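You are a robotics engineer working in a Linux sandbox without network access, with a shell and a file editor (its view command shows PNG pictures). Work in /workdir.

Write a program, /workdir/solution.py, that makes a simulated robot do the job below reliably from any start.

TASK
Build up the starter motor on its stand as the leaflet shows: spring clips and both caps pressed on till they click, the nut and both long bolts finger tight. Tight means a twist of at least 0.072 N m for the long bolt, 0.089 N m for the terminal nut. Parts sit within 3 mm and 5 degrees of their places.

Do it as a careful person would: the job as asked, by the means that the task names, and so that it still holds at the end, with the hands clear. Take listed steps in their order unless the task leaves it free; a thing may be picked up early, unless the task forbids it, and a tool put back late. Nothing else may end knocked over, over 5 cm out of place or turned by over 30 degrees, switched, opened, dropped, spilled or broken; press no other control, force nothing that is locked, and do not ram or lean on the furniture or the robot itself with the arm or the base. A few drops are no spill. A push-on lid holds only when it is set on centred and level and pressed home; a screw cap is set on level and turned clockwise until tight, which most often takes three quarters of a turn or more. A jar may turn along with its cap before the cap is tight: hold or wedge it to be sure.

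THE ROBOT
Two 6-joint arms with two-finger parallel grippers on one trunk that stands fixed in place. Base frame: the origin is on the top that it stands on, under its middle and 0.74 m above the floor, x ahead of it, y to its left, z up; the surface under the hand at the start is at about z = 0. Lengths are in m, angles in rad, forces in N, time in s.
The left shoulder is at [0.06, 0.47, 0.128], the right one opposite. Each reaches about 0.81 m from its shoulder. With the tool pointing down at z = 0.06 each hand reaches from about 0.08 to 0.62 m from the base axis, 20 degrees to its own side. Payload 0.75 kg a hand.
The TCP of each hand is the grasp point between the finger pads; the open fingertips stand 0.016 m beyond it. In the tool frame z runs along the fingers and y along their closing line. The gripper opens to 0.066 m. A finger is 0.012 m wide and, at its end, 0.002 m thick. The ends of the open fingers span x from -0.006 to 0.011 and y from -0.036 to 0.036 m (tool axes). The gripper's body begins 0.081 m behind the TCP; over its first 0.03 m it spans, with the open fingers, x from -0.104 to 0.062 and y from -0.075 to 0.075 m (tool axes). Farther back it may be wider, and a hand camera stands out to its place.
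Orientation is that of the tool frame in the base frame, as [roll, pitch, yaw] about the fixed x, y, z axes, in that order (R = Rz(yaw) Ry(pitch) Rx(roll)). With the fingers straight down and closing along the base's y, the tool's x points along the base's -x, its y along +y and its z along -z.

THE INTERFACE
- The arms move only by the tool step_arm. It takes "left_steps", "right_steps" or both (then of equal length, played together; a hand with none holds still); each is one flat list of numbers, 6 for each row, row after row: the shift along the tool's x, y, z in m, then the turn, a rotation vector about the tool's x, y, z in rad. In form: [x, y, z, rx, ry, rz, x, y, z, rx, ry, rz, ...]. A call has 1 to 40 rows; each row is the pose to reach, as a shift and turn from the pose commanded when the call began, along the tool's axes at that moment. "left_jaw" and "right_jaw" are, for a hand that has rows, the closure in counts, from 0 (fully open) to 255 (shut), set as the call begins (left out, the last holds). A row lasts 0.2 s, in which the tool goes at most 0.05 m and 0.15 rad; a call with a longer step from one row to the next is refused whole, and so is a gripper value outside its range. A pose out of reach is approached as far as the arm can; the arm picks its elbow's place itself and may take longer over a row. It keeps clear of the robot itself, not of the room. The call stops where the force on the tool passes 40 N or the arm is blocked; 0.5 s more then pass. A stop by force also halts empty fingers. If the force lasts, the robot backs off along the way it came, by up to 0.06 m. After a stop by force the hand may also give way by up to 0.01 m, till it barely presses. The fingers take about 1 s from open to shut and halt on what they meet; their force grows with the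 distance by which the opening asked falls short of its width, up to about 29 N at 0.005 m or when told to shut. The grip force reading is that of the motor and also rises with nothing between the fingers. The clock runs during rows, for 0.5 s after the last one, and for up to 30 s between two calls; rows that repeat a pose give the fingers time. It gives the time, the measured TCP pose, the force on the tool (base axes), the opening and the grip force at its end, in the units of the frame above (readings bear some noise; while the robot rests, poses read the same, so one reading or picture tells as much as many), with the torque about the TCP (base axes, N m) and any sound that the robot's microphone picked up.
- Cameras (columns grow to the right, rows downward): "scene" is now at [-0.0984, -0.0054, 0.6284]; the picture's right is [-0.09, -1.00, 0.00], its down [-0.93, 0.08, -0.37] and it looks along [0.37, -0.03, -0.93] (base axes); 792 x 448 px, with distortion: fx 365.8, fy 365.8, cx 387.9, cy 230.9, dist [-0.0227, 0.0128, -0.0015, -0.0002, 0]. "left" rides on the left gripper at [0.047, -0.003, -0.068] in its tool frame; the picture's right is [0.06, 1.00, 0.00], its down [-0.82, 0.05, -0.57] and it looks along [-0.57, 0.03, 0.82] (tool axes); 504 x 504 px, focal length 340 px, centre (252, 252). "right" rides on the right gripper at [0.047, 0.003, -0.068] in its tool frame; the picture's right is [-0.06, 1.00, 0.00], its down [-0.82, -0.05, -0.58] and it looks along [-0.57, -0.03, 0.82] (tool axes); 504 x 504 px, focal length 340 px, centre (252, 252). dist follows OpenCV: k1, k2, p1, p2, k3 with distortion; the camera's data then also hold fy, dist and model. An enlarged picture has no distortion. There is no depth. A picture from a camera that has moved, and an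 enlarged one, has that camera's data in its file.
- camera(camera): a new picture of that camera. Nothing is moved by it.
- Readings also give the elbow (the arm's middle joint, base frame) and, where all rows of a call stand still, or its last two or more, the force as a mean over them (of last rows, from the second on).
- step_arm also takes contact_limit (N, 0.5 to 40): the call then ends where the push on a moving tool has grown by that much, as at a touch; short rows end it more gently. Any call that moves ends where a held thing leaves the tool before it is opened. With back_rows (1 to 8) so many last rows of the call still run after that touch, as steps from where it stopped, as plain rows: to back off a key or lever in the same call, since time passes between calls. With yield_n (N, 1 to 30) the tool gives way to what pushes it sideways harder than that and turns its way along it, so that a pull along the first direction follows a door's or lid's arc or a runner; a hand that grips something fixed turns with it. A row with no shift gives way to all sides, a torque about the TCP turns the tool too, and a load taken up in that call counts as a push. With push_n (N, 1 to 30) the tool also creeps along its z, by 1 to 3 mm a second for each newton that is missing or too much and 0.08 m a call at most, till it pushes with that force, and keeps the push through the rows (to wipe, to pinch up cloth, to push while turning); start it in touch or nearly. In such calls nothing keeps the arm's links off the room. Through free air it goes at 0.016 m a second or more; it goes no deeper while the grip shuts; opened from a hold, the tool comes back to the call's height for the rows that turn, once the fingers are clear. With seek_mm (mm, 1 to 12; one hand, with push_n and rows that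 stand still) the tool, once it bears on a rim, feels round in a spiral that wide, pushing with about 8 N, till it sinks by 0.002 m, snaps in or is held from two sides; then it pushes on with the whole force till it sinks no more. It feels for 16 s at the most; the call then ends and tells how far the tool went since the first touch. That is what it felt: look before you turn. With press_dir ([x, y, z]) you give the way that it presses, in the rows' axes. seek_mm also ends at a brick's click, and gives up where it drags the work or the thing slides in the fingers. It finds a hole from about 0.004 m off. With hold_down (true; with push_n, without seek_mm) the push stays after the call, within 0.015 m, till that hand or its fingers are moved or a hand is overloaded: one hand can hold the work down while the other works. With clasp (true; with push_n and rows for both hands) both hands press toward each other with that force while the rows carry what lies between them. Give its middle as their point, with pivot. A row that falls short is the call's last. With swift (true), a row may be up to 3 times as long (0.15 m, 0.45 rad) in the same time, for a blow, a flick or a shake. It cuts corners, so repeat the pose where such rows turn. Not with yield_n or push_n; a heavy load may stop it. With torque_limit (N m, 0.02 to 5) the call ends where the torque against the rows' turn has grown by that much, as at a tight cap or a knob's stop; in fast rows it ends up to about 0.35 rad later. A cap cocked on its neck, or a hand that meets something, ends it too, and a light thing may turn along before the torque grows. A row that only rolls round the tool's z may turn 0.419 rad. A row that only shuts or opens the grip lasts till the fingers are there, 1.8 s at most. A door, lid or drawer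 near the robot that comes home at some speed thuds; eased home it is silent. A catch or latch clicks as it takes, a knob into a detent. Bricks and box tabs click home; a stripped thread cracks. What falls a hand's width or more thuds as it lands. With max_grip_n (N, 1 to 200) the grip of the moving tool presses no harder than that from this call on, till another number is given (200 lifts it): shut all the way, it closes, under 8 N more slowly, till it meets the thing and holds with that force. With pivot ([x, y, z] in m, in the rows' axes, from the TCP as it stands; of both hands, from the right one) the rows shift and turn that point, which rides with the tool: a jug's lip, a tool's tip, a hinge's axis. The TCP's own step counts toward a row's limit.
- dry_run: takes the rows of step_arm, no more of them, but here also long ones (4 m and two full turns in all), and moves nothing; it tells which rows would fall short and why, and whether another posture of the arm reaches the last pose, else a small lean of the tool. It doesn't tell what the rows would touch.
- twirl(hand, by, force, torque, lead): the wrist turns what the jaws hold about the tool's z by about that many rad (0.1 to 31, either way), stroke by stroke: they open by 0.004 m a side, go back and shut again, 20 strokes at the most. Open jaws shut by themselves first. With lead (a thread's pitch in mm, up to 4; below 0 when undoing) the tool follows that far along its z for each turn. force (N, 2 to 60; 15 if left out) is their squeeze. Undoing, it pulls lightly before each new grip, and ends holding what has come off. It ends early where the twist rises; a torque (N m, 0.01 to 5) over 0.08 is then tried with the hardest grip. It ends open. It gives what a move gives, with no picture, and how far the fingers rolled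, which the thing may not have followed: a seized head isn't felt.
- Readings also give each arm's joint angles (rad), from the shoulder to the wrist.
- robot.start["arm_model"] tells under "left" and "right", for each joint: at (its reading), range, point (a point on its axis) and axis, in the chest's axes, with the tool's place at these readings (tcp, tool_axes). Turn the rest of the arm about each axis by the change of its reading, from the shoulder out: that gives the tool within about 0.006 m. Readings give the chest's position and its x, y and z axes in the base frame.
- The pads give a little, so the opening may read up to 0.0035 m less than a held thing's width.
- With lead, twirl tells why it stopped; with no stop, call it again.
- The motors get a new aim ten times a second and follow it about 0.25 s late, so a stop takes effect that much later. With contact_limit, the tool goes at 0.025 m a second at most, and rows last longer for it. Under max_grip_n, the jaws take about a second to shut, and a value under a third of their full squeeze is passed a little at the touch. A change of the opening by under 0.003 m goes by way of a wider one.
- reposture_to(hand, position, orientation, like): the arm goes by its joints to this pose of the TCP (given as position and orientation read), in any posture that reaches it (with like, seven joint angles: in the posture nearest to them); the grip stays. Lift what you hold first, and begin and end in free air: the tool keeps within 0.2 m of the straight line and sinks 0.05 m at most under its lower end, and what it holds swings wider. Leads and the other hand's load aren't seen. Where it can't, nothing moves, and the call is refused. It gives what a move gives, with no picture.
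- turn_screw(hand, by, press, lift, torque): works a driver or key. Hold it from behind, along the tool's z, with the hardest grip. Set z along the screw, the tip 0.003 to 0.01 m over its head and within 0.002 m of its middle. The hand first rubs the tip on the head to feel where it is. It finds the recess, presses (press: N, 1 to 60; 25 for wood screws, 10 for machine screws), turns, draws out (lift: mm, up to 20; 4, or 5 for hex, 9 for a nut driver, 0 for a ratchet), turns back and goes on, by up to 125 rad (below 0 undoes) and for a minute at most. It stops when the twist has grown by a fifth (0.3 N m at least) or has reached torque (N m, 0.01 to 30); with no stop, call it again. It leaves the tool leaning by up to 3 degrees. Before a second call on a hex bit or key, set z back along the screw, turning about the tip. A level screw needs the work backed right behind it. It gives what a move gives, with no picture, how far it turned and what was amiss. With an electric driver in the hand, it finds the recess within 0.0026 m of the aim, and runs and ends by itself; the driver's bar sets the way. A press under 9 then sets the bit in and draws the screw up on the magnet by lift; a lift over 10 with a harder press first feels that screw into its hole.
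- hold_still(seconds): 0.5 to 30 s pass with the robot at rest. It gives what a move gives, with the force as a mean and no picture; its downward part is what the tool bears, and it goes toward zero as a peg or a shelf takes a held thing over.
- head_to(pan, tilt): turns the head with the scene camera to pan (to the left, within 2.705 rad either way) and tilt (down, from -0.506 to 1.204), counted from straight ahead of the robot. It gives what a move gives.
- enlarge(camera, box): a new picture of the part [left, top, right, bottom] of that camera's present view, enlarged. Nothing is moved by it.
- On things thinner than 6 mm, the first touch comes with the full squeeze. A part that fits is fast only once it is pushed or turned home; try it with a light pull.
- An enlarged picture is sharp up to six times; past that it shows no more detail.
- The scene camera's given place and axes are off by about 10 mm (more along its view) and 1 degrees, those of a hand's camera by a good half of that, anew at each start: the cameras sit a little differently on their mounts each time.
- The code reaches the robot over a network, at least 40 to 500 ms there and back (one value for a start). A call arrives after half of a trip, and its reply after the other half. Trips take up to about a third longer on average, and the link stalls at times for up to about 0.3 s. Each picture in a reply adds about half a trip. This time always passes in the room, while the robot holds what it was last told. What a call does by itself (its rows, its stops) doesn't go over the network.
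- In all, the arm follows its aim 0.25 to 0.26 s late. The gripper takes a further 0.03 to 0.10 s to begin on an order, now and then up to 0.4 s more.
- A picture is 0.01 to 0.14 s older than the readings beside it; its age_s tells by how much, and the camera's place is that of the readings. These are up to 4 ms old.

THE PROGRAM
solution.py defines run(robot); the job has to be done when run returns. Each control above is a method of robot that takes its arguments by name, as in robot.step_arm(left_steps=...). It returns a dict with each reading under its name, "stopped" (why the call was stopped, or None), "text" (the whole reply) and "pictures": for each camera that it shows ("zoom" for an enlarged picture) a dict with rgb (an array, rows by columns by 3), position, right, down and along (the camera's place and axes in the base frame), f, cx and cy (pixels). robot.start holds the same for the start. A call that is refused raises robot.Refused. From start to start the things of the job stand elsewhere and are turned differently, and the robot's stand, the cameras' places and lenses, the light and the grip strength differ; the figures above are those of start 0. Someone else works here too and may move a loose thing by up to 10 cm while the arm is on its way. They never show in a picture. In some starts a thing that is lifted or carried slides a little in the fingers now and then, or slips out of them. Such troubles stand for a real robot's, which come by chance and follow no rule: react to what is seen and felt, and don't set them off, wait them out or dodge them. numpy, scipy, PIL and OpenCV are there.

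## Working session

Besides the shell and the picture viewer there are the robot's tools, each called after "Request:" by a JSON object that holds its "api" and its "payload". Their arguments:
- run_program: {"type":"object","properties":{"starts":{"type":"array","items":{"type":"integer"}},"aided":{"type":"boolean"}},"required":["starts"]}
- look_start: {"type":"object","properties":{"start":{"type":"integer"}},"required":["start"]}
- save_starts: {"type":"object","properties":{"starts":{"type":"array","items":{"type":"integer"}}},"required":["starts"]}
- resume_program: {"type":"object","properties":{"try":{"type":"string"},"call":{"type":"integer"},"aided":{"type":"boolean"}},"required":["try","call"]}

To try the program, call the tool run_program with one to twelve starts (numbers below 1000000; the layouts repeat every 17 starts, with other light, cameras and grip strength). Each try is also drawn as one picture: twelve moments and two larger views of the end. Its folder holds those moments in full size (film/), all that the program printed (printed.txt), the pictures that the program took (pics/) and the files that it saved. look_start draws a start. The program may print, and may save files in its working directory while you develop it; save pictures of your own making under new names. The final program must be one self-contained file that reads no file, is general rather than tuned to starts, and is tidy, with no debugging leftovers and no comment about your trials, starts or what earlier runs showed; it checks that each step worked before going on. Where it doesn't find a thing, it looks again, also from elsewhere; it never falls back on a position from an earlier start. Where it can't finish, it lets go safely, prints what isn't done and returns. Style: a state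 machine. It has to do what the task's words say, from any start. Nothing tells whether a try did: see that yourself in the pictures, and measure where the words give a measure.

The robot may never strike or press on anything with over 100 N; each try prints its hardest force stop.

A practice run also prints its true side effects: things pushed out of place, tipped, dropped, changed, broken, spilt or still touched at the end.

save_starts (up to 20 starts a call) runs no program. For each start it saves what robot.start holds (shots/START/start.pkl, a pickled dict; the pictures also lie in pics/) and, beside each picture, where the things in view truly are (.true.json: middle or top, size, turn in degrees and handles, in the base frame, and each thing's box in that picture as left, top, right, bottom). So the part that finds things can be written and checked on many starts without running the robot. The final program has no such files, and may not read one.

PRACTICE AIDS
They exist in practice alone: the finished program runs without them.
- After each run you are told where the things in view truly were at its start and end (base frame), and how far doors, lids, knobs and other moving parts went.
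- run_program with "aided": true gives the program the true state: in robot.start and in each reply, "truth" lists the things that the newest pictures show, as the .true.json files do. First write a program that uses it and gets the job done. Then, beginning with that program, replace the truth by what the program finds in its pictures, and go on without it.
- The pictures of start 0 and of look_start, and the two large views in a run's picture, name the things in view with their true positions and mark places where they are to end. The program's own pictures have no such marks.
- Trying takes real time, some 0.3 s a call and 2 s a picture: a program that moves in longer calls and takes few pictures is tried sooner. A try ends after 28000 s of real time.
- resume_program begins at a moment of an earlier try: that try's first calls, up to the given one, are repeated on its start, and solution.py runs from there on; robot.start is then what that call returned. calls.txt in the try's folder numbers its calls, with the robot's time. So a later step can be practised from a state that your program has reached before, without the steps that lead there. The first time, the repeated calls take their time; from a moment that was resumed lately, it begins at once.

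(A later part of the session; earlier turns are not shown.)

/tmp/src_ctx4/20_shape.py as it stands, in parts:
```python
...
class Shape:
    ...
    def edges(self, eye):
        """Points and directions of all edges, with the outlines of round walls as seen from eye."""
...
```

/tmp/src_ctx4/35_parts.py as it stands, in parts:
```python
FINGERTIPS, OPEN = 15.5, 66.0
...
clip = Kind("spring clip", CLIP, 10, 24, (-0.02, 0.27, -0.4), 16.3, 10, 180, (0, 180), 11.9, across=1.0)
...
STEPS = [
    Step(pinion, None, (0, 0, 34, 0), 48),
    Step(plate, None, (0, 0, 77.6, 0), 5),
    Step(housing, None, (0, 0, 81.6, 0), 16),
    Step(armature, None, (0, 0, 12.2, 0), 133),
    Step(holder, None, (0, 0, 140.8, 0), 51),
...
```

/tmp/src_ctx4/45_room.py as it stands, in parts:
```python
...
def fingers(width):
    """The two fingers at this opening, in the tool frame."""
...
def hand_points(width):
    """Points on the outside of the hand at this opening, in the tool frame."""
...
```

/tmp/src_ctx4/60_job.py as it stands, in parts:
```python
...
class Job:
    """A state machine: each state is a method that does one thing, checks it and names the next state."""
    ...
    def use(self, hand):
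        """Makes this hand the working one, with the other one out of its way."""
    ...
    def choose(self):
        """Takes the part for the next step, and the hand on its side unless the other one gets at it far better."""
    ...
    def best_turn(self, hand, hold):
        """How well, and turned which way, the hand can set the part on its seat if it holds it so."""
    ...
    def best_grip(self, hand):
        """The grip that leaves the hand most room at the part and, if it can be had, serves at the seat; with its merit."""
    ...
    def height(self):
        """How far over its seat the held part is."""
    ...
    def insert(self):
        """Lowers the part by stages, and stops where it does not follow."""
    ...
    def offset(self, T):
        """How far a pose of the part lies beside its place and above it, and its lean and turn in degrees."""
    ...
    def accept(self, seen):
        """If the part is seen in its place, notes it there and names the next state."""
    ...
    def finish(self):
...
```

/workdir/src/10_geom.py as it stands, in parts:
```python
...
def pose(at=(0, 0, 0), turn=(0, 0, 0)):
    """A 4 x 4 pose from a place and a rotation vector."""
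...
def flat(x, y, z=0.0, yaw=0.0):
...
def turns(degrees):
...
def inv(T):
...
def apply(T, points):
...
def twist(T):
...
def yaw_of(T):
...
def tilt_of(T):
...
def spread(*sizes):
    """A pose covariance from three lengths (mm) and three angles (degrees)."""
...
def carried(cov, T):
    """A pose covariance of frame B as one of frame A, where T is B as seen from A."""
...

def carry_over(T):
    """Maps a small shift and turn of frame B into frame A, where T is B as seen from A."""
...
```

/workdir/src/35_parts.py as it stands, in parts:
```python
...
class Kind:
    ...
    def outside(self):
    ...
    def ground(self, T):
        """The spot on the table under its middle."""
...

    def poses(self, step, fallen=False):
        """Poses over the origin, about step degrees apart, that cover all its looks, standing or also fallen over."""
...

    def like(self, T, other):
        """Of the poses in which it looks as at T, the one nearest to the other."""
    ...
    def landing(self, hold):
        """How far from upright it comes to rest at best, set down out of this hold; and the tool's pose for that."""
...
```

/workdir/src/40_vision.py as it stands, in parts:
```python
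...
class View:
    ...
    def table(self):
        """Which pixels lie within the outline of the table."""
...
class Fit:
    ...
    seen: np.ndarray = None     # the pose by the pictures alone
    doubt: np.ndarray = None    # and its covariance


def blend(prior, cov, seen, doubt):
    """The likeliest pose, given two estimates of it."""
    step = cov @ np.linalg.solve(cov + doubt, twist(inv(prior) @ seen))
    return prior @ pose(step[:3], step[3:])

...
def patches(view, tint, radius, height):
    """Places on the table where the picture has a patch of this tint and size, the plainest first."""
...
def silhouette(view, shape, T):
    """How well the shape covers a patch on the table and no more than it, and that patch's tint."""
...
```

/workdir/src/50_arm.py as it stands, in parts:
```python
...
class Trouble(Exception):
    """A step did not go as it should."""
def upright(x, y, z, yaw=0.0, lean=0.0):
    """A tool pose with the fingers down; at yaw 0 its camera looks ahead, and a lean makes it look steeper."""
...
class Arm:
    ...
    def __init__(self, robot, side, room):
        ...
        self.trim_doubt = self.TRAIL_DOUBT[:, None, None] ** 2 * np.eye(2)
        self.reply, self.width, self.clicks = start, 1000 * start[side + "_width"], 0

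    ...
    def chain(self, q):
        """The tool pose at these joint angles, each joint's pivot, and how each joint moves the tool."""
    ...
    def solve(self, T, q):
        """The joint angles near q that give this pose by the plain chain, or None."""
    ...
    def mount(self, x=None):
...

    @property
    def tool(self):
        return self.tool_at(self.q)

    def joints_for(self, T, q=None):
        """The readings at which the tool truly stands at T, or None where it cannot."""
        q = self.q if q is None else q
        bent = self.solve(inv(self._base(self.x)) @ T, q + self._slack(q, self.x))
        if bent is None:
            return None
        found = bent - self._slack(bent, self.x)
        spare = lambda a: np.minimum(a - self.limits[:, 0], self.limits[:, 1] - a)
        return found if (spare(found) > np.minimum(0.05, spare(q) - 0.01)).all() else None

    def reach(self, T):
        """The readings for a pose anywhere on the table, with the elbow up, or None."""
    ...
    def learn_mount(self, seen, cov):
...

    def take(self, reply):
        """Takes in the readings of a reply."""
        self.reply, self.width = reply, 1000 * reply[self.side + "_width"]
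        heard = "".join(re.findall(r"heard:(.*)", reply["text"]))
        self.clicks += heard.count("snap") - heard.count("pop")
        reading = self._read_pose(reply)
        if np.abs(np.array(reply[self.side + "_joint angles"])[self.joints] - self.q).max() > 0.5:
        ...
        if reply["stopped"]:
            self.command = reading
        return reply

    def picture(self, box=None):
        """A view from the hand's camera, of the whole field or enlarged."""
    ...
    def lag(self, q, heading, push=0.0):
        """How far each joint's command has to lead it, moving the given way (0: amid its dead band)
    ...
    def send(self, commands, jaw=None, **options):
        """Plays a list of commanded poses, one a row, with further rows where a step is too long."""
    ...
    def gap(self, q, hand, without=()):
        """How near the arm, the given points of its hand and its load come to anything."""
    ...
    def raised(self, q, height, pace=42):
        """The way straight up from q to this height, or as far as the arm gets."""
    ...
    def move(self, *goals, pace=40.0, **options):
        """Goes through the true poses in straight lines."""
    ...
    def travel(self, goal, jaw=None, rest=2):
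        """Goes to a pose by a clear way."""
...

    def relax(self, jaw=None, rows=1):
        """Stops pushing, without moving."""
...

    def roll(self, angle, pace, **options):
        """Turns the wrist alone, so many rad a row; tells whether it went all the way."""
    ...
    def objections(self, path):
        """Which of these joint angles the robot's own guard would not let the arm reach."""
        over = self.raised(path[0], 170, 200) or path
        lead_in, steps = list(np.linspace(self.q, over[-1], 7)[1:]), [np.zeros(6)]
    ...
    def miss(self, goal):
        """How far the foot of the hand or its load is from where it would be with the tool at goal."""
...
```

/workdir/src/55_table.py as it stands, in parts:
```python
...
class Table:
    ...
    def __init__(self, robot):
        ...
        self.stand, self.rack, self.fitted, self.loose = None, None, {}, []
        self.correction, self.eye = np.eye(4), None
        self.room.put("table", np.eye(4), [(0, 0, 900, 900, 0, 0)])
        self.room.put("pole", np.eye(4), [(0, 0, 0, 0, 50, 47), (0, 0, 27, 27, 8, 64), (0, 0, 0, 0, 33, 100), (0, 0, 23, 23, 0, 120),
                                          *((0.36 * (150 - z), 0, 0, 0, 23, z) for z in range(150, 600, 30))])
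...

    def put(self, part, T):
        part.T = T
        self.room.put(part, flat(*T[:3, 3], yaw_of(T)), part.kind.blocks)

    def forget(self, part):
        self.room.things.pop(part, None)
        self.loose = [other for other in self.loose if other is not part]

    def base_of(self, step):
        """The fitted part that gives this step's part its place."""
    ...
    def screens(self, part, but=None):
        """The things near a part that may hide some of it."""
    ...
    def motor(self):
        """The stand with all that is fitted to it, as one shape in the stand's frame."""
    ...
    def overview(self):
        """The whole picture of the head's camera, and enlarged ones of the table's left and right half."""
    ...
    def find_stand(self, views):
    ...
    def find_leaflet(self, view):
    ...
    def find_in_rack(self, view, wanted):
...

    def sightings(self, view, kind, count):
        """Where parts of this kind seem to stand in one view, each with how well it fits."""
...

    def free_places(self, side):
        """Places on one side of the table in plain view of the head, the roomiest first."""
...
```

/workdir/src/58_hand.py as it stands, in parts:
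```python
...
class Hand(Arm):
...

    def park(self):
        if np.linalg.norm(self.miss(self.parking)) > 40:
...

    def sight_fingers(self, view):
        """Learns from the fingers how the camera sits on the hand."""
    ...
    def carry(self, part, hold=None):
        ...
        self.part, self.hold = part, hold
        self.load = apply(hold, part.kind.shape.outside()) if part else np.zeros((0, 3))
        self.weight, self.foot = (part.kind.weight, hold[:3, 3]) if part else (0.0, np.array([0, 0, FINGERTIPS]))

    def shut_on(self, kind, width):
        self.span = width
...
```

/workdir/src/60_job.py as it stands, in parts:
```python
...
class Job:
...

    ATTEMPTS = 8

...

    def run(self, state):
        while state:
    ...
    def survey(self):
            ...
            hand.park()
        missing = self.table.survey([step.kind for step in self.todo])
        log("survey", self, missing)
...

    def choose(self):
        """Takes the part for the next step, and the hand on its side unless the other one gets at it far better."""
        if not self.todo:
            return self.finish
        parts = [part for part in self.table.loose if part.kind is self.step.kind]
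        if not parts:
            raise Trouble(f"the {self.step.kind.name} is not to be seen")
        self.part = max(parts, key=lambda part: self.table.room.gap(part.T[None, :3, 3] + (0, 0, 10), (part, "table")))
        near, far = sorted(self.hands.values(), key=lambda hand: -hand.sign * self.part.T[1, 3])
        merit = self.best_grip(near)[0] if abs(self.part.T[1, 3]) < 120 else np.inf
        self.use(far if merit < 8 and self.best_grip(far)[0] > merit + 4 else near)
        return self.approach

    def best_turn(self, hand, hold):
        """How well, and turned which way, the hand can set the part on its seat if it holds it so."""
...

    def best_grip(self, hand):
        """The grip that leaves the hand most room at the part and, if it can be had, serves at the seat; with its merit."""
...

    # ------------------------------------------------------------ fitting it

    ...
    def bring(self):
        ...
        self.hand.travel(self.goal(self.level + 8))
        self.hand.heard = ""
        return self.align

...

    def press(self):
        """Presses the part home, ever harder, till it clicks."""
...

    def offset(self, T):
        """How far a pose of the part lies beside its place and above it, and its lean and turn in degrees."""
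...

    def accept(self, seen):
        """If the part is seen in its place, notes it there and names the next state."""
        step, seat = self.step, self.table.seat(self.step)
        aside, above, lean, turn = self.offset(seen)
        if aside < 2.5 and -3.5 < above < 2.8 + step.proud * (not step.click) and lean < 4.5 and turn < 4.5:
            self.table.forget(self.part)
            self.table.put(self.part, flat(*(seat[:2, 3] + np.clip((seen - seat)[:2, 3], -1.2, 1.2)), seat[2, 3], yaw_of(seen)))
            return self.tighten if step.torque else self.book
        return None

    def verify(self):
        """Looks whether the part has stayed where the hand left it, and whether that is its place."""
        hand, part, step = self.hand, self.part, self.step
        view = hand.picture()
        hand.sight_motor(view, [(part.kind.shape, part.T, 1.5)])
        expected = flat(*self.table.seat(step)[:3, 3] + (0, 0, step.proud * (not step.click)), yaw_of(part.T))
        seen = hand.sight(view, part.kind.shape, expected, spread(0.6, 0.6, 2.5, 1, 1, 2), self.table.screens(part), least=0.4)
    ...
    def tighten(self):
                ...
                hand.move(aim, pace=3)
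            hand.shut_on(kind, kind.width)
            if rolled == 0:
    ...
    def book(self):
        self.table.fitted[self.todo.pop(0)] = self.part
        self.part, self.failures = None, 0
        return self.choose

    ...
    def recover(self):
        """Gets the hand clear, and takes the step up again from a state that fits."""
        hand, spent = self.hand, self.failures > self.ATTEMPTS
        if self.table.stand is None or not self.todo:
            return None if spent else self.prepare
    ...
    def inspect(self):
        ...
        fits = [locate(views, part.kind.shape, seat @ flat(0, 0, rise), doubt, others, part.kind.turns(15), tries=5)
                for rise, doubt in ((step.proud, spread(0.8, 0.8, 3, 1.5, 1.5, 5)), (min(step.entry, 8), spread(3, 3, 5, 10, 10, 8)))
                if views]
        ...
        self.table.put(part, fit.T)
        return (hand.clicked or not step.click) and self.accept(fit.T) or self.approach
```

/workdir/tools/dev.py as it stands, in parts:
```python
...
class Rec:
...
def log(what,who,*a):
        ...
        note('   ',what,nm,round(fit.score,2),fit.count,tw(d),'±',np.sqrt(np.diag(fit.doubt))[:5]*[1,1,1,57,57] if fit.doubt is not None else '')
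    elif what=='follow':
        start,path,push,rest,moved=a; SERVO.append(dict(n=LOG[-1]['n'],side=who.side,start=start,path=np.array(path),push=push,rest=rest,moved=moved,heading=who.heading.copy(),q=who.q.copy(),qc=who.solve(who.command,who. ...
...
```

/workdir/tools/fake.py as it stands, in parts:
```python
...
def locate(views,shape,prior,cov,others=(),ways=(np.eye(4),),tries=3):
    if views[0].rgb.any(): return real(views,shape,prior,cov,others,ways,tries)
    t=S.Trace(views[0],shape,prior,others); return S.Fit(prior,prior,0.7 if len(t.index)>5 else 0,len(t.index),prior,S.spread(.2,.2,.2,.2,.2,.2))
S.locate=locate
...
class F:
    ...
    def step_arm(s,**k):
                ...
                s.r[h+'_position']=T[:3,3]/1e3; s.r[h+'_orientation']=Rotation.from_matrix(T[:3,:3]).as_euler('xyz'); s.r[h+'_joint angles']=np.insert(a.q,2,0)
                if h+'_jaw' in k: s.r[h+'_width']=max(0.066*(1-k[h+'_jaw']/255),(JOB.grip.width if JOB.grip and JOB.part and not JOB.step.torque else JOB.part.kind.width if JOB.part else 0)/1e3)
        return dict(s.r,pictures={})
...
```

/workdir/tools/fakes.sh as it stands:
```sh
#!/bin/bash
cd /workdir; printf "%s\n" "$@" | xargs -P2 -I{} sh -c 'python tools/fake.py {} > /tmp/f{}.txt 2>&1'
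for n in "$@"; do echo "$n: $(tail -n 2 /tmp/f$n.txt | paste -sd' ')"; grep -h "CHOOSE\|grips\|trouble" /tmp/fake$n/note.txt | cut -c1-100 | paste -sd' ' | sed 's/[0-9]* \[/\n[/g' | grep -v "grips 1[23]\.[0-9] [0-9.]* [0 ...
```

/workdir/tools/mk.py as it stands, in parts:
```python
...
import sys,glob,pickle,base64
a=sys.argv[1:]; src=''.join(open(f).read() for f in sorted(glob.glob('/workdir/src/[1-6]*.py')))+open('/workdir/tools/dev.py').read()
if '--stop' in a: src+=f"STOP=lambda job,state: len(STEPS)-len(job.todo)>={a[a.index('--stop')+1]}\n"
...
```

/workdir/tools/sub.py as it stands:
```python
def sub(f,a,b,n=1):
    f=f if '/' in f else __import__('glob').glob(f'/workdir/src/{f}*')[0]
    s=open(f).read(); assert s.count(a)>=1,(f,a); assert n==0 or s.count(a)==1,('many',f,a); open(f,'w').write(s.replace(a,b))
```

```bash
cd /workdir && python - <<'E'
import sys; sys.path.insert(0,'tools')
from sub import sub
def between(f,a,b,new):
    import glob
    f=glob.glob(f'src/{f}*')[0]; s=open(f).read(); i=s.index(a); j=s.index(b,i) if b else len(s); open(f,'w').write(s[:i]+new+s[j:])
sub('50','self.raised(path[0], 170, 200) or path','self.raised(path[0], 170, 200) or path[:1]')
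sub('50','''self.reply, self.width, self.clicks = start, 1000 * start[side + "_width"], 0''','''self.reply, self.width = start, 1000 * start[side + "_width"]''')
sub('50','''        heard = "".join(re.findall(r"heard:(.*)", reply["text"]))
        self.clicks += heard.count("snap") - heard.count("pop")
''','')
between('50','    def relax','    def roll','''    def relax(self, jaw=None, push=0.0):
        """Stops pushing, or pushes down with no more than so many N, without moving."""
        self.heading = np.zeros(6)
        self.send([self.chain(self.q + self.lag(self.q, self.heading, push))[0]], jaw)

''')
between('35','    def poses','    def like','''    def lies(self, step):
        """For each way that it may stand or lie, poses over the origin that cover all its looks."""
        yield self.turns(step)
        for tilt, spin in self.rests:
            period = 360 if tilt < 180 else self.period or 1
            yield [turn @ self.lie(tilt, spin) for turn in turns(np.arange(0, period, min(step, 400 / self.height)))]

''')
sub('40','''    doubt: np.ndarray = None    # and its covariance
''','''    doubt: np.ndarray = None    # and its covariance

    @property
    def evidence(self):
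        """How much speaks for it, where another pose would show more or fewer edges."""
        return (self.score - 0.35) * self.count
''')
# ---- table
sub('55','''        self.correction, self.eye = np.eye(4), None
''','''        self.correction, self.eye = np.eye(4), None
        self.clicks = 0             # heard since the last part was fitted, less those that came undone
''')
between('55','    def put(self, part','    def forget','''    def put(self, part, T):
        part.T, kind = T, part.kind
        if tilt_of(T) < 0.6:
            self.room.put(part, flat(*T[:3, 3], yaw_of(T)), kind.blocks)
        else:
            half, top = kind.height / 2 * np.sin(tilt_of(T)), apply(T, kind.outside)[:, 2].max()
            self.room.put(part, kind.ground(T) @ flat(0, 0, 0, np.arctan2(T[1, 2], T[0, 2])), [(0, 0, half, 0, kind.radius, top)])

''')
between('55','    def sightings','    def free_places','''    def sightings(self, view, kind, count, fallen):
        """Where parts of this kind seem to stand, or to lie, in one view, each with how well it fits."""
        found, lies = [], list(kind.lies(10))[bool(kind.lean):None if fallen else 1]
        places = [at for at in patches(view, kind.tint, kind.radius, kind.radius if fallen else 0.6 * kind.height)[:80]
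                  if not self.room.screens(at, view.T[:3, 3])]
        for at in places[:count + 4] if lies else ():
            off = 2 + (max(kind.radius, kind.height / 2) if fallen else kind.radius) / 4
            fits = [locate([view], kind.shape, flat(*at[:2]), spread(off, off, 1, 0.4, 0.4, 10), ways=ways, tries=4) for ways in lies]
            for fit in fits:
                share, tint = silhouette(view, kind.shape, fit.T)
                merit = fit.score + share - 0.4 * np.linalg.norm((tint - kind.tint) / (0.3, 0.2, 1.5))
                if fit.score > 0.35 and share > 0.5 and merit > 0.9:
                    found.append((merit, kind, fit.T if tilt_of(fit.T) > 0.6 else flat(*fit.T[:2, 3], 0, yaw_of(fit.T))))
        return found

    def find_loose(self, views, wanted, fallen):
        """Finds the wanted parts, the large ones first, and strikes them from that list."""
        for large in (True, False):
            kinds = {kind for kind in wanted if (kind.radius >= 20) == large}
            found = [one for view in views for kind in kinds for one in self.sightings(view, kind, wanted.count(kind), kind is fallen)]
            for merit, kind, T in sorted(found, key=lambda one: -one[0]):
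                if kind in wanted and self.room.gap(kind.ground(T)[None, :3, 3] + (0, 0, 3), ("table",)) > 0.3 * kind.radius:
                    self.add(kind, T, wanted)

    def survey(self, wanted, fallen=None):
        """Looks over the table anew for the wanted kinds, one of which may have fallen over. Parts that are hidden now are kept."""
        views, wanted = self.overview(), list(wanted)
        if self.stand is None:
            self.find_stand(views)
        known = self.loose
        for part in known:
            self.forget(part)
        self.find_leaflet(views[0])
        self.find_in_rack(views[2], wanted)
        self.find_loose(views[1:], wanted, fallen)
        for part in known:
            if part.kind in wanted and all(np.linalg.norm((part.T - other.T)[:3, 3]) > 10 for other in self.loose):
                self.add(part.kind, part.T, wanted)
        return wanted

''')
# ---- hand
sub('58','''    def park(self):''','''    def take(self, reply):
        heard = "".join(re.findall(r"heard:(.*)", reply["text"]))
        self.table.clicks += heard.count("snap") - heard.count("pop")
        super().take(reply)

    def park(self):''')
sub('50','''            self.command = reading
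        return reply
''','''            self.command = reading
''')
between('58','    def sight_fingers','    def carry','''    def sight_loose(self, view, part, fallen):
        """Finds a loose part about where it was last seen; it may also have fallen over, if so told. Gives its pose or None."""
        kind, T, others = part.kind, part.T, self.table.screens(part)
        if fallen:
            off = 2 + kind.height / 5
            fits = [locate([view], kind.shape, kind.ground(T), spread(off, off, 1, 1, 1, 8), self.screens() + others, ways, 5)
                    for ways in list(kind.lies(10))[bool(kind.lean):]]
            log("lies", self, view, kind, fits)
            T = max(fits, key=lambda fit: fit.evidence).T
            if tilt_of(T) > 0.6:
                doubt = carried(spread(2, 2, 0.7, 3, 3, 4), inv(T) @ kind.ground(T))
                return self.sight(view, kind.shape, T, doubt, others, least=0.42)
            T = flat(*T[:2, 3], 0, yaw_of(T))
        doubt = spread(3, 3, 0.7, 1.5, 1.5, 8) if T[2, 3] > 2 else spread(3, 3, 0.25, 0.1, 0.1, 8)
        return self.sight(view, kind.shape, T, doubt, others, kind.turns(10), least=0.42)

    def sight_fingers(self, view):
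        """Learns from the fingers how the camera sits on the hand."""
        view.T = self.lens
        fit = locate([view], fingers(self.width), np.eye(4), carried(spread(5.5, 5.5, 5.5, 0.6, 0.6, 0.6), view.T),
                     ways=[pose(view.T[:3, 2] * depth) for depth in range(-15, 16, 3)], tries=10)
        log("fingers", self, view, fingers(self.width), fit, ())
        if fit.score > 0.72:
            self.learn_mount(inv(fit.seen) @ view.T, carried(fit.doubt, inv(view.T)))
        return fit.score > 0.72

    def sight_held(self, view):
        """Finds the held part between the fingers, where it was gripped or has slid or swung to."""
        view.T, kind = self.mount(), self.part.kind
        pinch = inv(self.gripped) @ pose((kind.across, 0, FINGERTIPS - 2))
        firm, slid = carried(spread(1, 0.7, 1, 0.7, 1, 0.8), pinch), carried(spread(2.5, 0.8, 2.5, 2.5, 6, 2), pinch)
        swings = [(0, angle, 0) for angle in (-0.3, -0.15, 0.15, 0.3)] + [(angle, 0, 0) for angle in (-0.2, -0.1, 0.1, 0.2) if kind.aside]
        others = [(fingers(self.width), np.eye(4), 0.6), (self.table.motor(), inv(self.tool) @ self.table.stand, 0)]
        fits = [locate([view], kind.shape, self.hold, cov, others) for cov in (firm, slid)]
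        fits.append(locate([view], kind.shape, self.gripped, slid, others, [pinch @ pose(turn=turn) @ inv(pinch) for turn in swings]))
        fit = fits[np.argmax([fit.score for fit in fits] - np.array([0, 0.04, 0.08]))]
        log("held", self, view, kind.shape, fit, others[:1])
        if fit.score < 0.3:
            return False
        shift = twist(inv(self.gripped) @ fit.seen)
        odd = shift @ np.linalg.solve(firm + fit.doubt, shift)
        self.carry(self.part, blend(self.gripped, firm if odd < 25 else slid, fit.seen, fit.doubt))
        log("hold", self, odd, inv(self.gripped) @ self.hold)
        return True

    def calibrate(self):
        """Looks at its own fingers, and at the motor from several sides."""
        top = max([81] + [part.T[2, 3] + part.kind.height for part in self.table.fitted.values()])
        middle, seen, fingers_seen = apply(self.table.stand, (0, -15, top - 10)), 0, 0
        for yaw, lean, distance in ((0, 0.1, 300), (1.5, 0.1, 260), (1.3, -0.35, 260), (-1.0, 0.3, 250), (2.4, 0.1, 240),
                                    (0.6, -0.3, 200), (0.2, -0.1, 170), (1.6, -0.1, 170)):
            goal = self.facing(middle, distance, -self.sign * yaw, lean)
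            q = self.reach(goal)
            if (seen < 5 or not fingers_seen) and q is not None and self.gap(q, hand_points(OPEN)) > 12:
                self.travel(goal, OPEN)
                view = self.picture()
                if fingers_seen < 2:
                    fingers_seen += self.sight_fingers(view)
                seen += self.sight_motor(view)
        if seen < 3 or not fingers_seen:
            raise Trouble(f"the {self.side} hand's camera does not show the stand and the fingers")
        self.calibrated = True

''')
sub('58','apply(hold, part.kind.shape.outside())','apply(hold, part.kind.outside)')
between('58','    def shut_on','    @property\n    def twist_felt','''    def shut_on(self, kind, span):
        self.span = span
        self.relax(jaw=0)
        log("grasped", self, self.width)
        if not self.holds:
            raise Trouble(f"the fingers missed the {kind.name}")

    @property
    def holds(self):
        """Whether the fingers are as far apart as what they were shut on is wide."""
        return max(self.span[0] - 4.5, 0.4) < self.width < self.span[1] + 3

    def check_held(self, view=None):
        if not self.holds or view and not self.sight_held(view):
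            raise Trouble(f"the {self.part.kind.name} is no longer in the hand")

    def clearance(self, goal, opening, without=()):
        """The room that the hand has at a pose and on its way down to it."""
        ways = [self.reach(flat(0, 0, rise) @ goal) for rise in (0, 15, 35)]
        if any(q is None for q in ways):
            return -np.inf
        room = min(self.gap(q, hand_points(opening), ("table", *without)) for q in ways)
        return min(room, apply(goal, BODY_CORNERS)[:, 2].min()) - 0.3 * abs(ways[0][5])

    def allowed(self, goal):
        """Whether the robot's own guard lets the hand down to this pose."""
        return not self.objections([self.reach(flat(0, 0, rise) @ goal) for rise in (35, 0)])

    def lower(self, goal, push=None):
        """Goes down to a pose, the last of it slowly and without turning back."""
        for rise, pace in ((12, 12), (5, 4)):
            if self.tool[2, 3] > goal[2, 3] + rise + 3:
                self.move(flat(0, 0, rise) @ goal, pace=pace)
        self.move(goal, pace=3, push=push)
        log("lowered", self, self.miss(goal))

    def let_go(self, spare, push=0.0):
        """Eases its push to so many N and opens the fingers by so much."""
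        if self.part:
            self.relax(push=push)
            self.table.put(self.part, self.tool @ self.hold)
            self.carry(None)
        self.relax(self.width + spare, push)

''')
# ---- job
sub('60','ATTEMPTS = 8','ATTEMPTS = 12')
sub('60','''self.table.survey([step.kind for step in self.todo])''','''self.table.survey([step.kind for step in self.todo], self.step.kind if self.failures else None)''')
between('60','    def choose','    def best_turn','''    def choose(self):
        """Takes the part for the next step, and the hand on its side."""
        if not self.todo:
            return self.finish
        parts = [part for part in self.table.loose if part.kind is self.step.kind]
        if not parts:
            raise Trouble(f"the {self.step.kind.name} is not to be seen")
        self.part = max(parts, key=lambda part: self.table.room.gap(part.T[None, :3, 3] + (0, 0, 10), (part, "table")))
        self.use(self.hands["left" if self.part.T[1, 3] > 0 else "right"])
        return self.plan

''')
between('60','    def best_grip','    # ------------------------------------------------------------ fitting it','''    def best_grip(self, awkward):
        """The grip that leaves the hand most room at the part and, if it can be had, serves at the seat."""
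        hand, part, best = self.hand, self.part, None
        grips = part.kind.grips(part.T, awkward)
        for grip in grips:
            room = hand.clearance(part.T @ grip.T, grip.opening, (part,))
            grip.merit += min(room, 8 + room / 10) - 6 * (not grip.final)
        for grip in sorted(grips, key=lambda grip: -grip.merit)[:120 if awkward else 30]:
            if grip.merit <= (best.merit if best else -40):
                break
            if grip.final and self.best_turn(hand, inv(grip.T)) is None:
                grip.final, grip.merit = False, grip.merit - (np.inf if part.kind.lean else 6)
            if grip.merit > (best.merit if best else -40) and hand.allowed(part.T @ grip.T):
                best = grip
        return best

    def plan(self):
        """Settles on a grip: a handy one if it has room, or else an awkward one or one of the other hand."""
        first = self.hand
        other, = (hand for hand in self.hands.values() if hand is not first)
        plans = []
        for hand, awkward in ((first, False), (first, True), (other, False))[:3 if abs(self.part.T[1, 3]) < 150 else 2]:
            if all(grip.merit < -3 for _, grip in plans):
                self.use(hand)
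                plans += [(hand, grip) for grip in [self.best_grip(awkward)] if grip]
        if not plans:
            self.table.forget(self.part)
            raise Trouble(f"the {self.part.kind.name} is out of reach")
        hand, self.grip = max(plans, key=lambda plan: plan[1].merit)
        log("grips", self, self.grip.merit, hand.side, np.degrees(np.pi - tilt_of(self.part.T @ self.grip.T)), self.grip.opening, self.grip.final)
        self.use(hand)
        return self.approach

    def approach(self):
        """Goes over the part and finds it with the hand's camera; plans anew where it stands otherwise than thought."""
        hand, part, kind = self.hand, self.part, self.part.kind
        before, standing = part.T, tilt_of(part.T) < 0.6
        hand.travel(flat(0, 0, max(40, standing * (kind.height - kind.tips + 10))) @ part.T @ self.grip.T, self.grip.opening)
        on_table = apply(part.T, kind.outside)[:, 2].min() < 2.5
        seen = hand.sight_loose(hand.picture(), part, bool(self.failures and kind.rests and on_table))
        if seen is None:
            self.table.forget(part)
            raise Trouble(f"the {kind.name} is not where it was")
        self.table.put(part, kind.like(seen, before))
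        log("part", self, before, part.T)
        change = twist(inv(before) @ part.T)
        if np.linalg.norm(change[:3]) < 6 and np.linalg.norm(change[3:]) < 0.25:
            return self.grasp
        self.failures += 0.5
        return self.finish if self.spent else self.plan

    def grasp(self):
        hand, part, grip = self.hand, self.part, self.grip
        hand.lower(part.T @ grip.T, push=0)
        hand.shut_on(part.kind, grip.span)
        hand.gripped = inv(hand.tool) @ part.T
        hand.gripped[1, 3] = inv(grip.T)[1, 3]
        hand.carry(part, hand.gripped)
        self.table.forget(part)
        standing = tilt_of(part.T) < 0.6
        if part.kind.lean and part.T[2, 3] < 10:
            self.hole = part.T[:3, 3] if standing else None
        hand.rise(self.step.entry + 10 if standing and part.T[2, 3] > 10 else 65 if part.kind.lean else 30)
        hand.check_held(grip.final and hand.picture())
        if grip.final:
            return self.bring
        self.failures += 1
        return self.set_down

    def landings(self):
        """Tool poses that set the held part down at a free place, those with most room now and for the next grip first."""
        hand, kind = self.hand, self.part.kind
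        if kind.lean and self.hole is not None:
            places, U = [self.hole], inv(hand.hold)
        else:
            places, U = self.table.free_places(hand.sign)[:10], kind.landing(hand.hold)[1]
        following = U @ hand.hold @ max(kind.grips(U @ hand.hold, False), key=lambda grip: grip.merit).T
        spots = [flat(*at) @ turn for at in places for turn in turns(range(0, 360, 30))]
        rooms = [min(hand.clearance(spot @ T, hand.span[1] + 10) for T in (U, following)) for spot in spots]
        return [spots[i] @ U for i in np.argsort(rooms)[::-1][:20] if rooms[i] > -np.inf]

    def set_down(self):
        """Sets the held part down, as nearly upright as it goes, where it can be taken anew."""
        hand, part, kind = self.hand, self.part, self.part.kind
        goal = next((goal for goal in self.landings() if hand.allowed(goal)), None)
        if goal is None:
            raise Trouble(f"there is no place for the {kind.name}")
        log("landing", self, goal[:3, 3], np.degrees(np.pi - tilt_of(goal)), np.degrees(tilt_of(goal @ hand.hold)))
        hand.travel(flat(0, 0, 65 if kind.lean else 20) @ goal)
        hand.check_held()
        hand.lower(flat(0, 0, 2) @ goal)
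        hand.move(flat(0, 0, -1) @ goal, pace=3, push=2)
        T = hand.tool @ hand.hold
        hand.let_go(10)
        self.table.put(part, T if tilt_of(T) > 0.6 else flat(*T[:2, 3], 4 * bool(kind.lean), yaw_of(T)))
        self.table.loose.append(part)
        hand.rise(max(35, kind.height - kind.tips + 10))
        return self.finish if self.spent else self.plan

''')
sub('60','''    def run(self, state):''','''    @property
    def spent(self):
        return self.failures > self.ATTEMPTS

    @property
    def clicked(self):
        return self.table.clicks > 0

    @property
    def proud(self):
        """How far above its seat the part should stand for now."""
        return 0 if self.step.click and self.clicked else self.step.proud

    def run(self, state):''')
sub('60','''        self.hand.heard = ""
''','''        self.table.clicks = min(self.table.clicks, 0)
''')
between('60','    def press','    def offset','''    def bear_down(self, forces):
        for force in forces:
            if not self.clicked:
                self.hand.move(flat(0, 0, -1) @ self.hand.tool, pace=3, push=force)
                log("pressed", self, force, self.hand.tool[:3, 3], self.hand.width, self.table.clicks)

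    def press(self):
        """Presses the part home, ever harder, till it clicks."""
        self.bear_down((5, 8, 11, 14))
        if not self.clicked:
            self.hand.relax()
            self.hand.check_held(self.hand.picture())
            log("unclicked", self, self.height())
            if self.height() > self.step.proud + 2:
                return self.back_off
        return self.release

    def release(self):
        """Lets go; a part that has clicked is kept pressed meanwhile, or the hand would pull it off again."""
        kind = self.part.kind
        self.hand.let_go(10, 4 if self.clicked else 0)
        self.hand.rise(max(35, kind.height - kind.tips + 10))
        return self.verify

    def poke(self):
        """Presses with the shut fingertips on a part that has not clicked, then on its fellows, one of which may have come undone."""
        hand, kind = self.hand, self.step.kind
        facing = np.arctan2(-hand.tool[1, 0], -hand.tool[0, 0])
        for step in [self.step] + [step for step in self.table.fitted if step.kind is kind and self.table.clicks < 1]:
            if not self.clicked:
                yaw = np.radians(step.aims[0]) + yaw_of(self.table.stand) if step.aims else facing
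                goal = upright(*apply(self.table.seat(step), (0, 0, kind.height + step.proud)), yaw) @ pose((-4, 0, -FINGERTIPS))
                hand.travel(flat(0, 0, 12) @ goal, 0)
                hand.sight_motor(hand.picture())
                hand.lower(flat(0, 0, 1) @ goal)
                hand.move(flat(0, 0, -step.proud) @ goal, pace=2, push=2)
                self.bear_down((5, 8, 11, 14, 18))
                hand.move(flat(0, 0, 22) @ goal, pace=8)
        if not self.clicked:
            raise Trouble(f"the {kind.name} does not click")
        return self.inspect

''')
between('60','    def accept','    def verify','''    def accept(self, seen):
        """If the part is seen in its place, notes it there and names the next state."""
        step, seat = self.step, self.table.seat(self.step)
        aside, above, lean, turn = self.offset(seen)
        unclicked = step.click and not self.clicked
        if aside < 2.5 and -3.5 < above < 2.8 + self.proud and max(lean, turn) < (12 if unclicked else 4.5):
            self.table.forget(self.part)
            self.table.put(self.part, flat(*(seat[:2, 3] + np.clip((seen - seat)[:2, 3], -1.2, 1.2)), seat[2, 3], yaw_of(seen)))
            return self.poke if unclicked else self.tighten if step.torque else self.book
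        return None

''')
sub('60','''(0, 0, step.proud * (not step.click)), yaw_of(part.T))''','''(0, 0, self.proud), yaw_of(part.T))''')
sub('60','''        hand, part, step = self.hand, self.part, self.step
        view = hand.picture()
        hand.sight_motor(view, [(part.kind.shape, part.T, 1.5)])
        expected''','''        hand, part, step = self.hand, self.part, self.step
        view = hand.picture()
        hand.sight_motor(view, [(part.kind.shape, part.T, 1.5)])
        expected''')
sub('60','hand.shut_on(kind, kind.width)','hand.shut_on(kind, (kind.width, kind.width))')
sub('60','''self.part, self.failures = None, 0
''','''self.part, self.failures, self.table.clicks = None, 0, 0
''')
sub('60','''        hand, spent = self.hand, self.failures > self.ATTEMPTS
''','''        hand, spent = self.hand, self.spent
''')
sub('60','''((step.proud, spread(0.8''','''((self.proud, spread(0.8''')
sub('60','''        return (hand.clicked or not step.click) and self.accept(fit.T) or self.approach''','''        stuck = step.click and not self.clicked and self.failures % 3 >= 2
        return not stuck and self.accept(fit.T) or self.plan''')
sub('tools/dev.py','''    elif what=='follow':''','''    elif what=='lies':
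        view,kind,fits=a; note('    lies',*[f"{round(np.degrees(tilt_of(f.T)))}/{round(np.degrees(np.arctan2(f.T[1,2],f.T[0,2])))}:{f.score:.2f}x{f.count}" for f in fits])
    elif what=='follow':''')
sub('tools/fake.py','JOB.grip.width','JOB.grip.span[0]')
E
grep -n "heard\|\.clicked\|relax(" src/* | cut -c1-140; sed -i 's/grips 1\[23\]\\.\[0-9\] \[0-9.\]\* /grips 1[23]\\.[0-9] [a-z]* [0-9.]* /' tools/fakes.sh; python tools/mk.py && time tools/fakes.sh 1 3
```

```text
src/50_arm.py:347:    def relax(self, jaw=None, push=0.0):
src/55_table.py:18:        self.clicks = 0             # heard since the last part was fitted, less those that came undone
src/58_hand.py:16:        heard = "".join(re.findall(r"heard:(.*)", reply["text"]))
src/58_hand.py:17:        self.table.clicks += heard.count("snap") - heard.count("pop")
src/58_hand.py:123:        self.relax(jaw=0)
src/58_hand.py:160:            self.relax(push=push)
src/58_hand.py:163:        self.relax(self.width + spare, push)
src/60_job.py:32:        return 0 if self.step.click and self.clicked else self.step.proud
src/60_job.py:272:            if not self.clicked:
src/60_job.py:279:        if not self.clicked:
src/60_job.py:280:            self.hand.relax()
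src/60_job.py:290:        self.hand.let_go(10, 4 if self.clicked else 0)
src/60_job.py:299:            if not self.clicked:
src/60_job.py:308:        if not self.clicked:
src/60_job.py:323:        unclicked = step.click and not self.clicked
src/60_job.py:448:        stuck = step.click and not self.clicked and self.failures % 3 >= 2
1:  9 calls 2 s
3:  9 calls 2 s
real	0m2.872s
user	0m4.314s
sys	0m0.788s
```

```bash
cd /workdir && sed -i 's/S.Fit(prior,prior,0.7 if/S.Fit(prior,prior,0.8 if/' tools/fake.py && python - <<'E'
import sys; sys.path.insert(0,'tools')
from sub import sub
sub('60',' if step.kind is kind and self.table.clicks < 1]',' if step.kind is kind]')
E
python tools/mk.py && time tools/fakes.sh 1 3; python - <<'E'
import json,numpy as np
for N in range(17):
    th=json.load(open(f'/workdir/shots/{N}/pics/000_scene.true.json'))['things']
    o=[(t['name'][-5:],round(np.hypot(t['centre'][0]*1e3-60,abs(t['centre'][1])*1e3-470))) for t in th]
    print(N,[x for x in o if x[1]<165])
E
```

```text
1:  9 calls 2 s
3:  9 calls 2 s
0 [(' clip', 138)]
1 [('brush', 115), (' clip', 148), (' clip', 135)]
2 []
3 []
4 [('cover', 163), ('brush', 156)]
5 [(' clip', 149)]
6 []
7 [('cover', 164), (' clip', 156)]
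8 [(' clip', 158)]
9 []
10 []
11 []
12 [('brush', 157), (' clip', 115)]
13 [(' clip', 133)]
14 [('cover', 157), ('brush', 137)]
15 []
16 [('cover', 160), (' clip', 124)]
real	0m2.247s
user	0m3.803s
sys	0m0.621s
```

```bash
cd /workdir && cat /tmp/f1.txt; tail -12 /tmp/fake1/note.txt
```

```text
rvey
    missing = self.table.survey([step.kind for step in self.todo], self.step.kind if self.failures else None)
  File "/workdir/solution.py", line 1341, in survey
    self.find_in_rack(views[2], wanted)
    ~~~~~~~~~~~~~~~~~^^^^^^^^^^^^^^^^^^
  File "/workdir/solution.py", line 1299, in find_in_rack
    fit = locate([view], kind.shape, hole, spread(1.5, 1.5, 1, 0.5, 0.5, 10), [(RACK, self.rack, 0)], kind.turns(15), tries=6)
                                                                                                      ^^^^^^^^^^
AttributeError: 'Kind' object has no attribute 'turns'

9 calls 2 s
  File "/workdir/solution.py", line 1566, in run
    state = state()
  File "/workdir/solution.py", line 1588, in survey
    missing = self.table.survey([step.kind for step in self.todo], self.step.kind if self.failures else None)
  File "/workdir/solution.py", line 1341, in survey
    self.find_in_rack(views[2], wanted)
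    ~~~~~~~~~~~~~~~~~^^^^^^^^^^^^^^^^^^
  File "/workdir/solution.py", line 1299, in find_in_rack
    fit = locate([view], kind.shape, hole, spread(1.5, 1.5, 1, 0.5, 0.5, 10), [(RACK, self.rack, 0)], kind.turns(15), tries=6)
                                                                                                      ^^^^^^^^^^
AttributeError: 'Kind' object has no attribute 'turns'
```

```bash
cd /workdir && python - <<'E'
import sys; sys.path.insert(0,'tools')
from sub import sub
sub('35','''    def lies(self, step):''','''    def turns(self, step):
        """Standing poses, step degrees apart, that cover all its looks."""
        return turns(range(0, self.period or 1, step))

    def lies(self, step):''')
E
python tools/mk.py && time tools/fakes.sh 1 3
```

```text
1: The motor is built up. 533 calls 70 s
[382s] CHOOSE brush 261   grips 4.9 right 0.0 28.0 True 
[498s] CHOOSE spring clip 337   grips 7.1 right 0.0 36.3 True 
[525s] CHOOSE thrust collar 357   grips 9.4 left 22.9 39 True 
3: The motor is built up. 545 calls 67 s
real	1m11.257s
user	2m15.244s
sys	0m3.214s
```

```bash
cd /workdir && cat > /tmp/x_tip.py <<'E'

def run(robot):
    job=Job(Rec(robot))
    def until(state,*stops):
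        while state.__name__ not in stops:
            checkpoint(job,state); state=state()
        return state
    try:
        until(job.prepare,'choose'); hand=job.hands['right']; job.use(hand)
        def aim(part):
            job.part=part; job.failures=0; job.todo=[s for s in STEPS if s.kind is part.kind][:1]
            if job.step.on: job.best_turn=lambda h,hold:(0,0)
        def tip(part,cross):
            aim(part); hand=job.hand; job.grip=job.best_grip(False)
            if cross: 
                gs=[g for g in part.kind.grips(part.T,False) if g.span[0]==part.kind.length and g.merit>1.9]
                job.grip=max(gs,key=lambda g:hand.clearance(part.T@g.T,g.opening,(part,)))
            if job.grip is None: return
            until(job.approach,'bring','set_down')
            U=upright(0,0,0,0,-0.85); U[2,3]=3-min(apply(U@hand.hold,part.kind.outside)[:,2].min(),apply(U,TIP_CORNERS)[:,2].min(),apply(U,BODY_CORNERS)[:,2].min()-8)
            spots=[flat(*at)@t@U for at in job.table.free_places(hand.sign)[:6] for t in turns(range(0,360,30))]
            goal=next(g for g in sorted(spots,key=lambda g:-hand.clearance(g,30)) if hand.allowed(g))
            hand.travel(flat(0,0,20)@goal); hand.lower(goal); hand.let_go(20); hand.rise(40); job.table.loose.append(part)
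            at=part.kind.ground(part.T)[:3,3]
            for yaw,lean in((0.8,0),(2.0,0.5)):
                hand.travel(upright(*at[:2],60,yaw*-hand.sign,lean),36); v=hand.picture(); note('TIPPED',part.kind.name,at,truth_of(job,part.T)); FITS.append(dict(n=LOG[-1]['n'],what='tip',name=part.kind.name,cam=v.T.copy(),at=at))
        far=lambda p:np.hypot(p.T[0,3]-60,p.T[1,3]+470)
        for part in sorted(job.table.loose,key=far)[:2]:
            if far(part)<145:
                note('NEAR',part.kind.name,round(far(part))); aim(part)
                try: until(job.plan,'bring','set_down'); until(job.set_down,'plan')
                except Trouble as t:
                    note('trouble',t); hand.carry(None); hand.let_go(10); hand.rise(50)
        for kind,cross in((nut,0),(brush,0),(brush,1),(clip,0),(clip,1),(red_cap,0),(pinion,0)):
            parts=[p for p in job.table.loose if p.kind is kind and tilt_of(p.T)<0.3]
            if kind is pinion: job.use(job.hands['left'])
            try: tip(max(parts,key=lambda p:min(far(p),200)+job.table.room.gap(p.T[None,:3,3]+(0,0,10),(p,'table'))),cross)
            except Trouble as t:
                note('trouble',t); job.hand.carry(None); job.hand.let_go(10); job.hand.rise(50)
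        job.finish(); job.table.overview(); job.todo=list(STEPS); job.__dict__.pop('best_turn'); job.part=None; job.failures=0; checkpoint(job,job.survey)
    except Exception: note(traceback.format_exc()); print(traceback.format_exc()[-600:])
    finally: save()
_ck=checkpoint
def checkpoint(job,state):
    b=job.__dict__.pop('best_turn',None); _ck(job,state)
    if b: job.best_turn=b
E
python tools/mk.py --extra /tmp/x_tip.py
```

```text
(no output)
```

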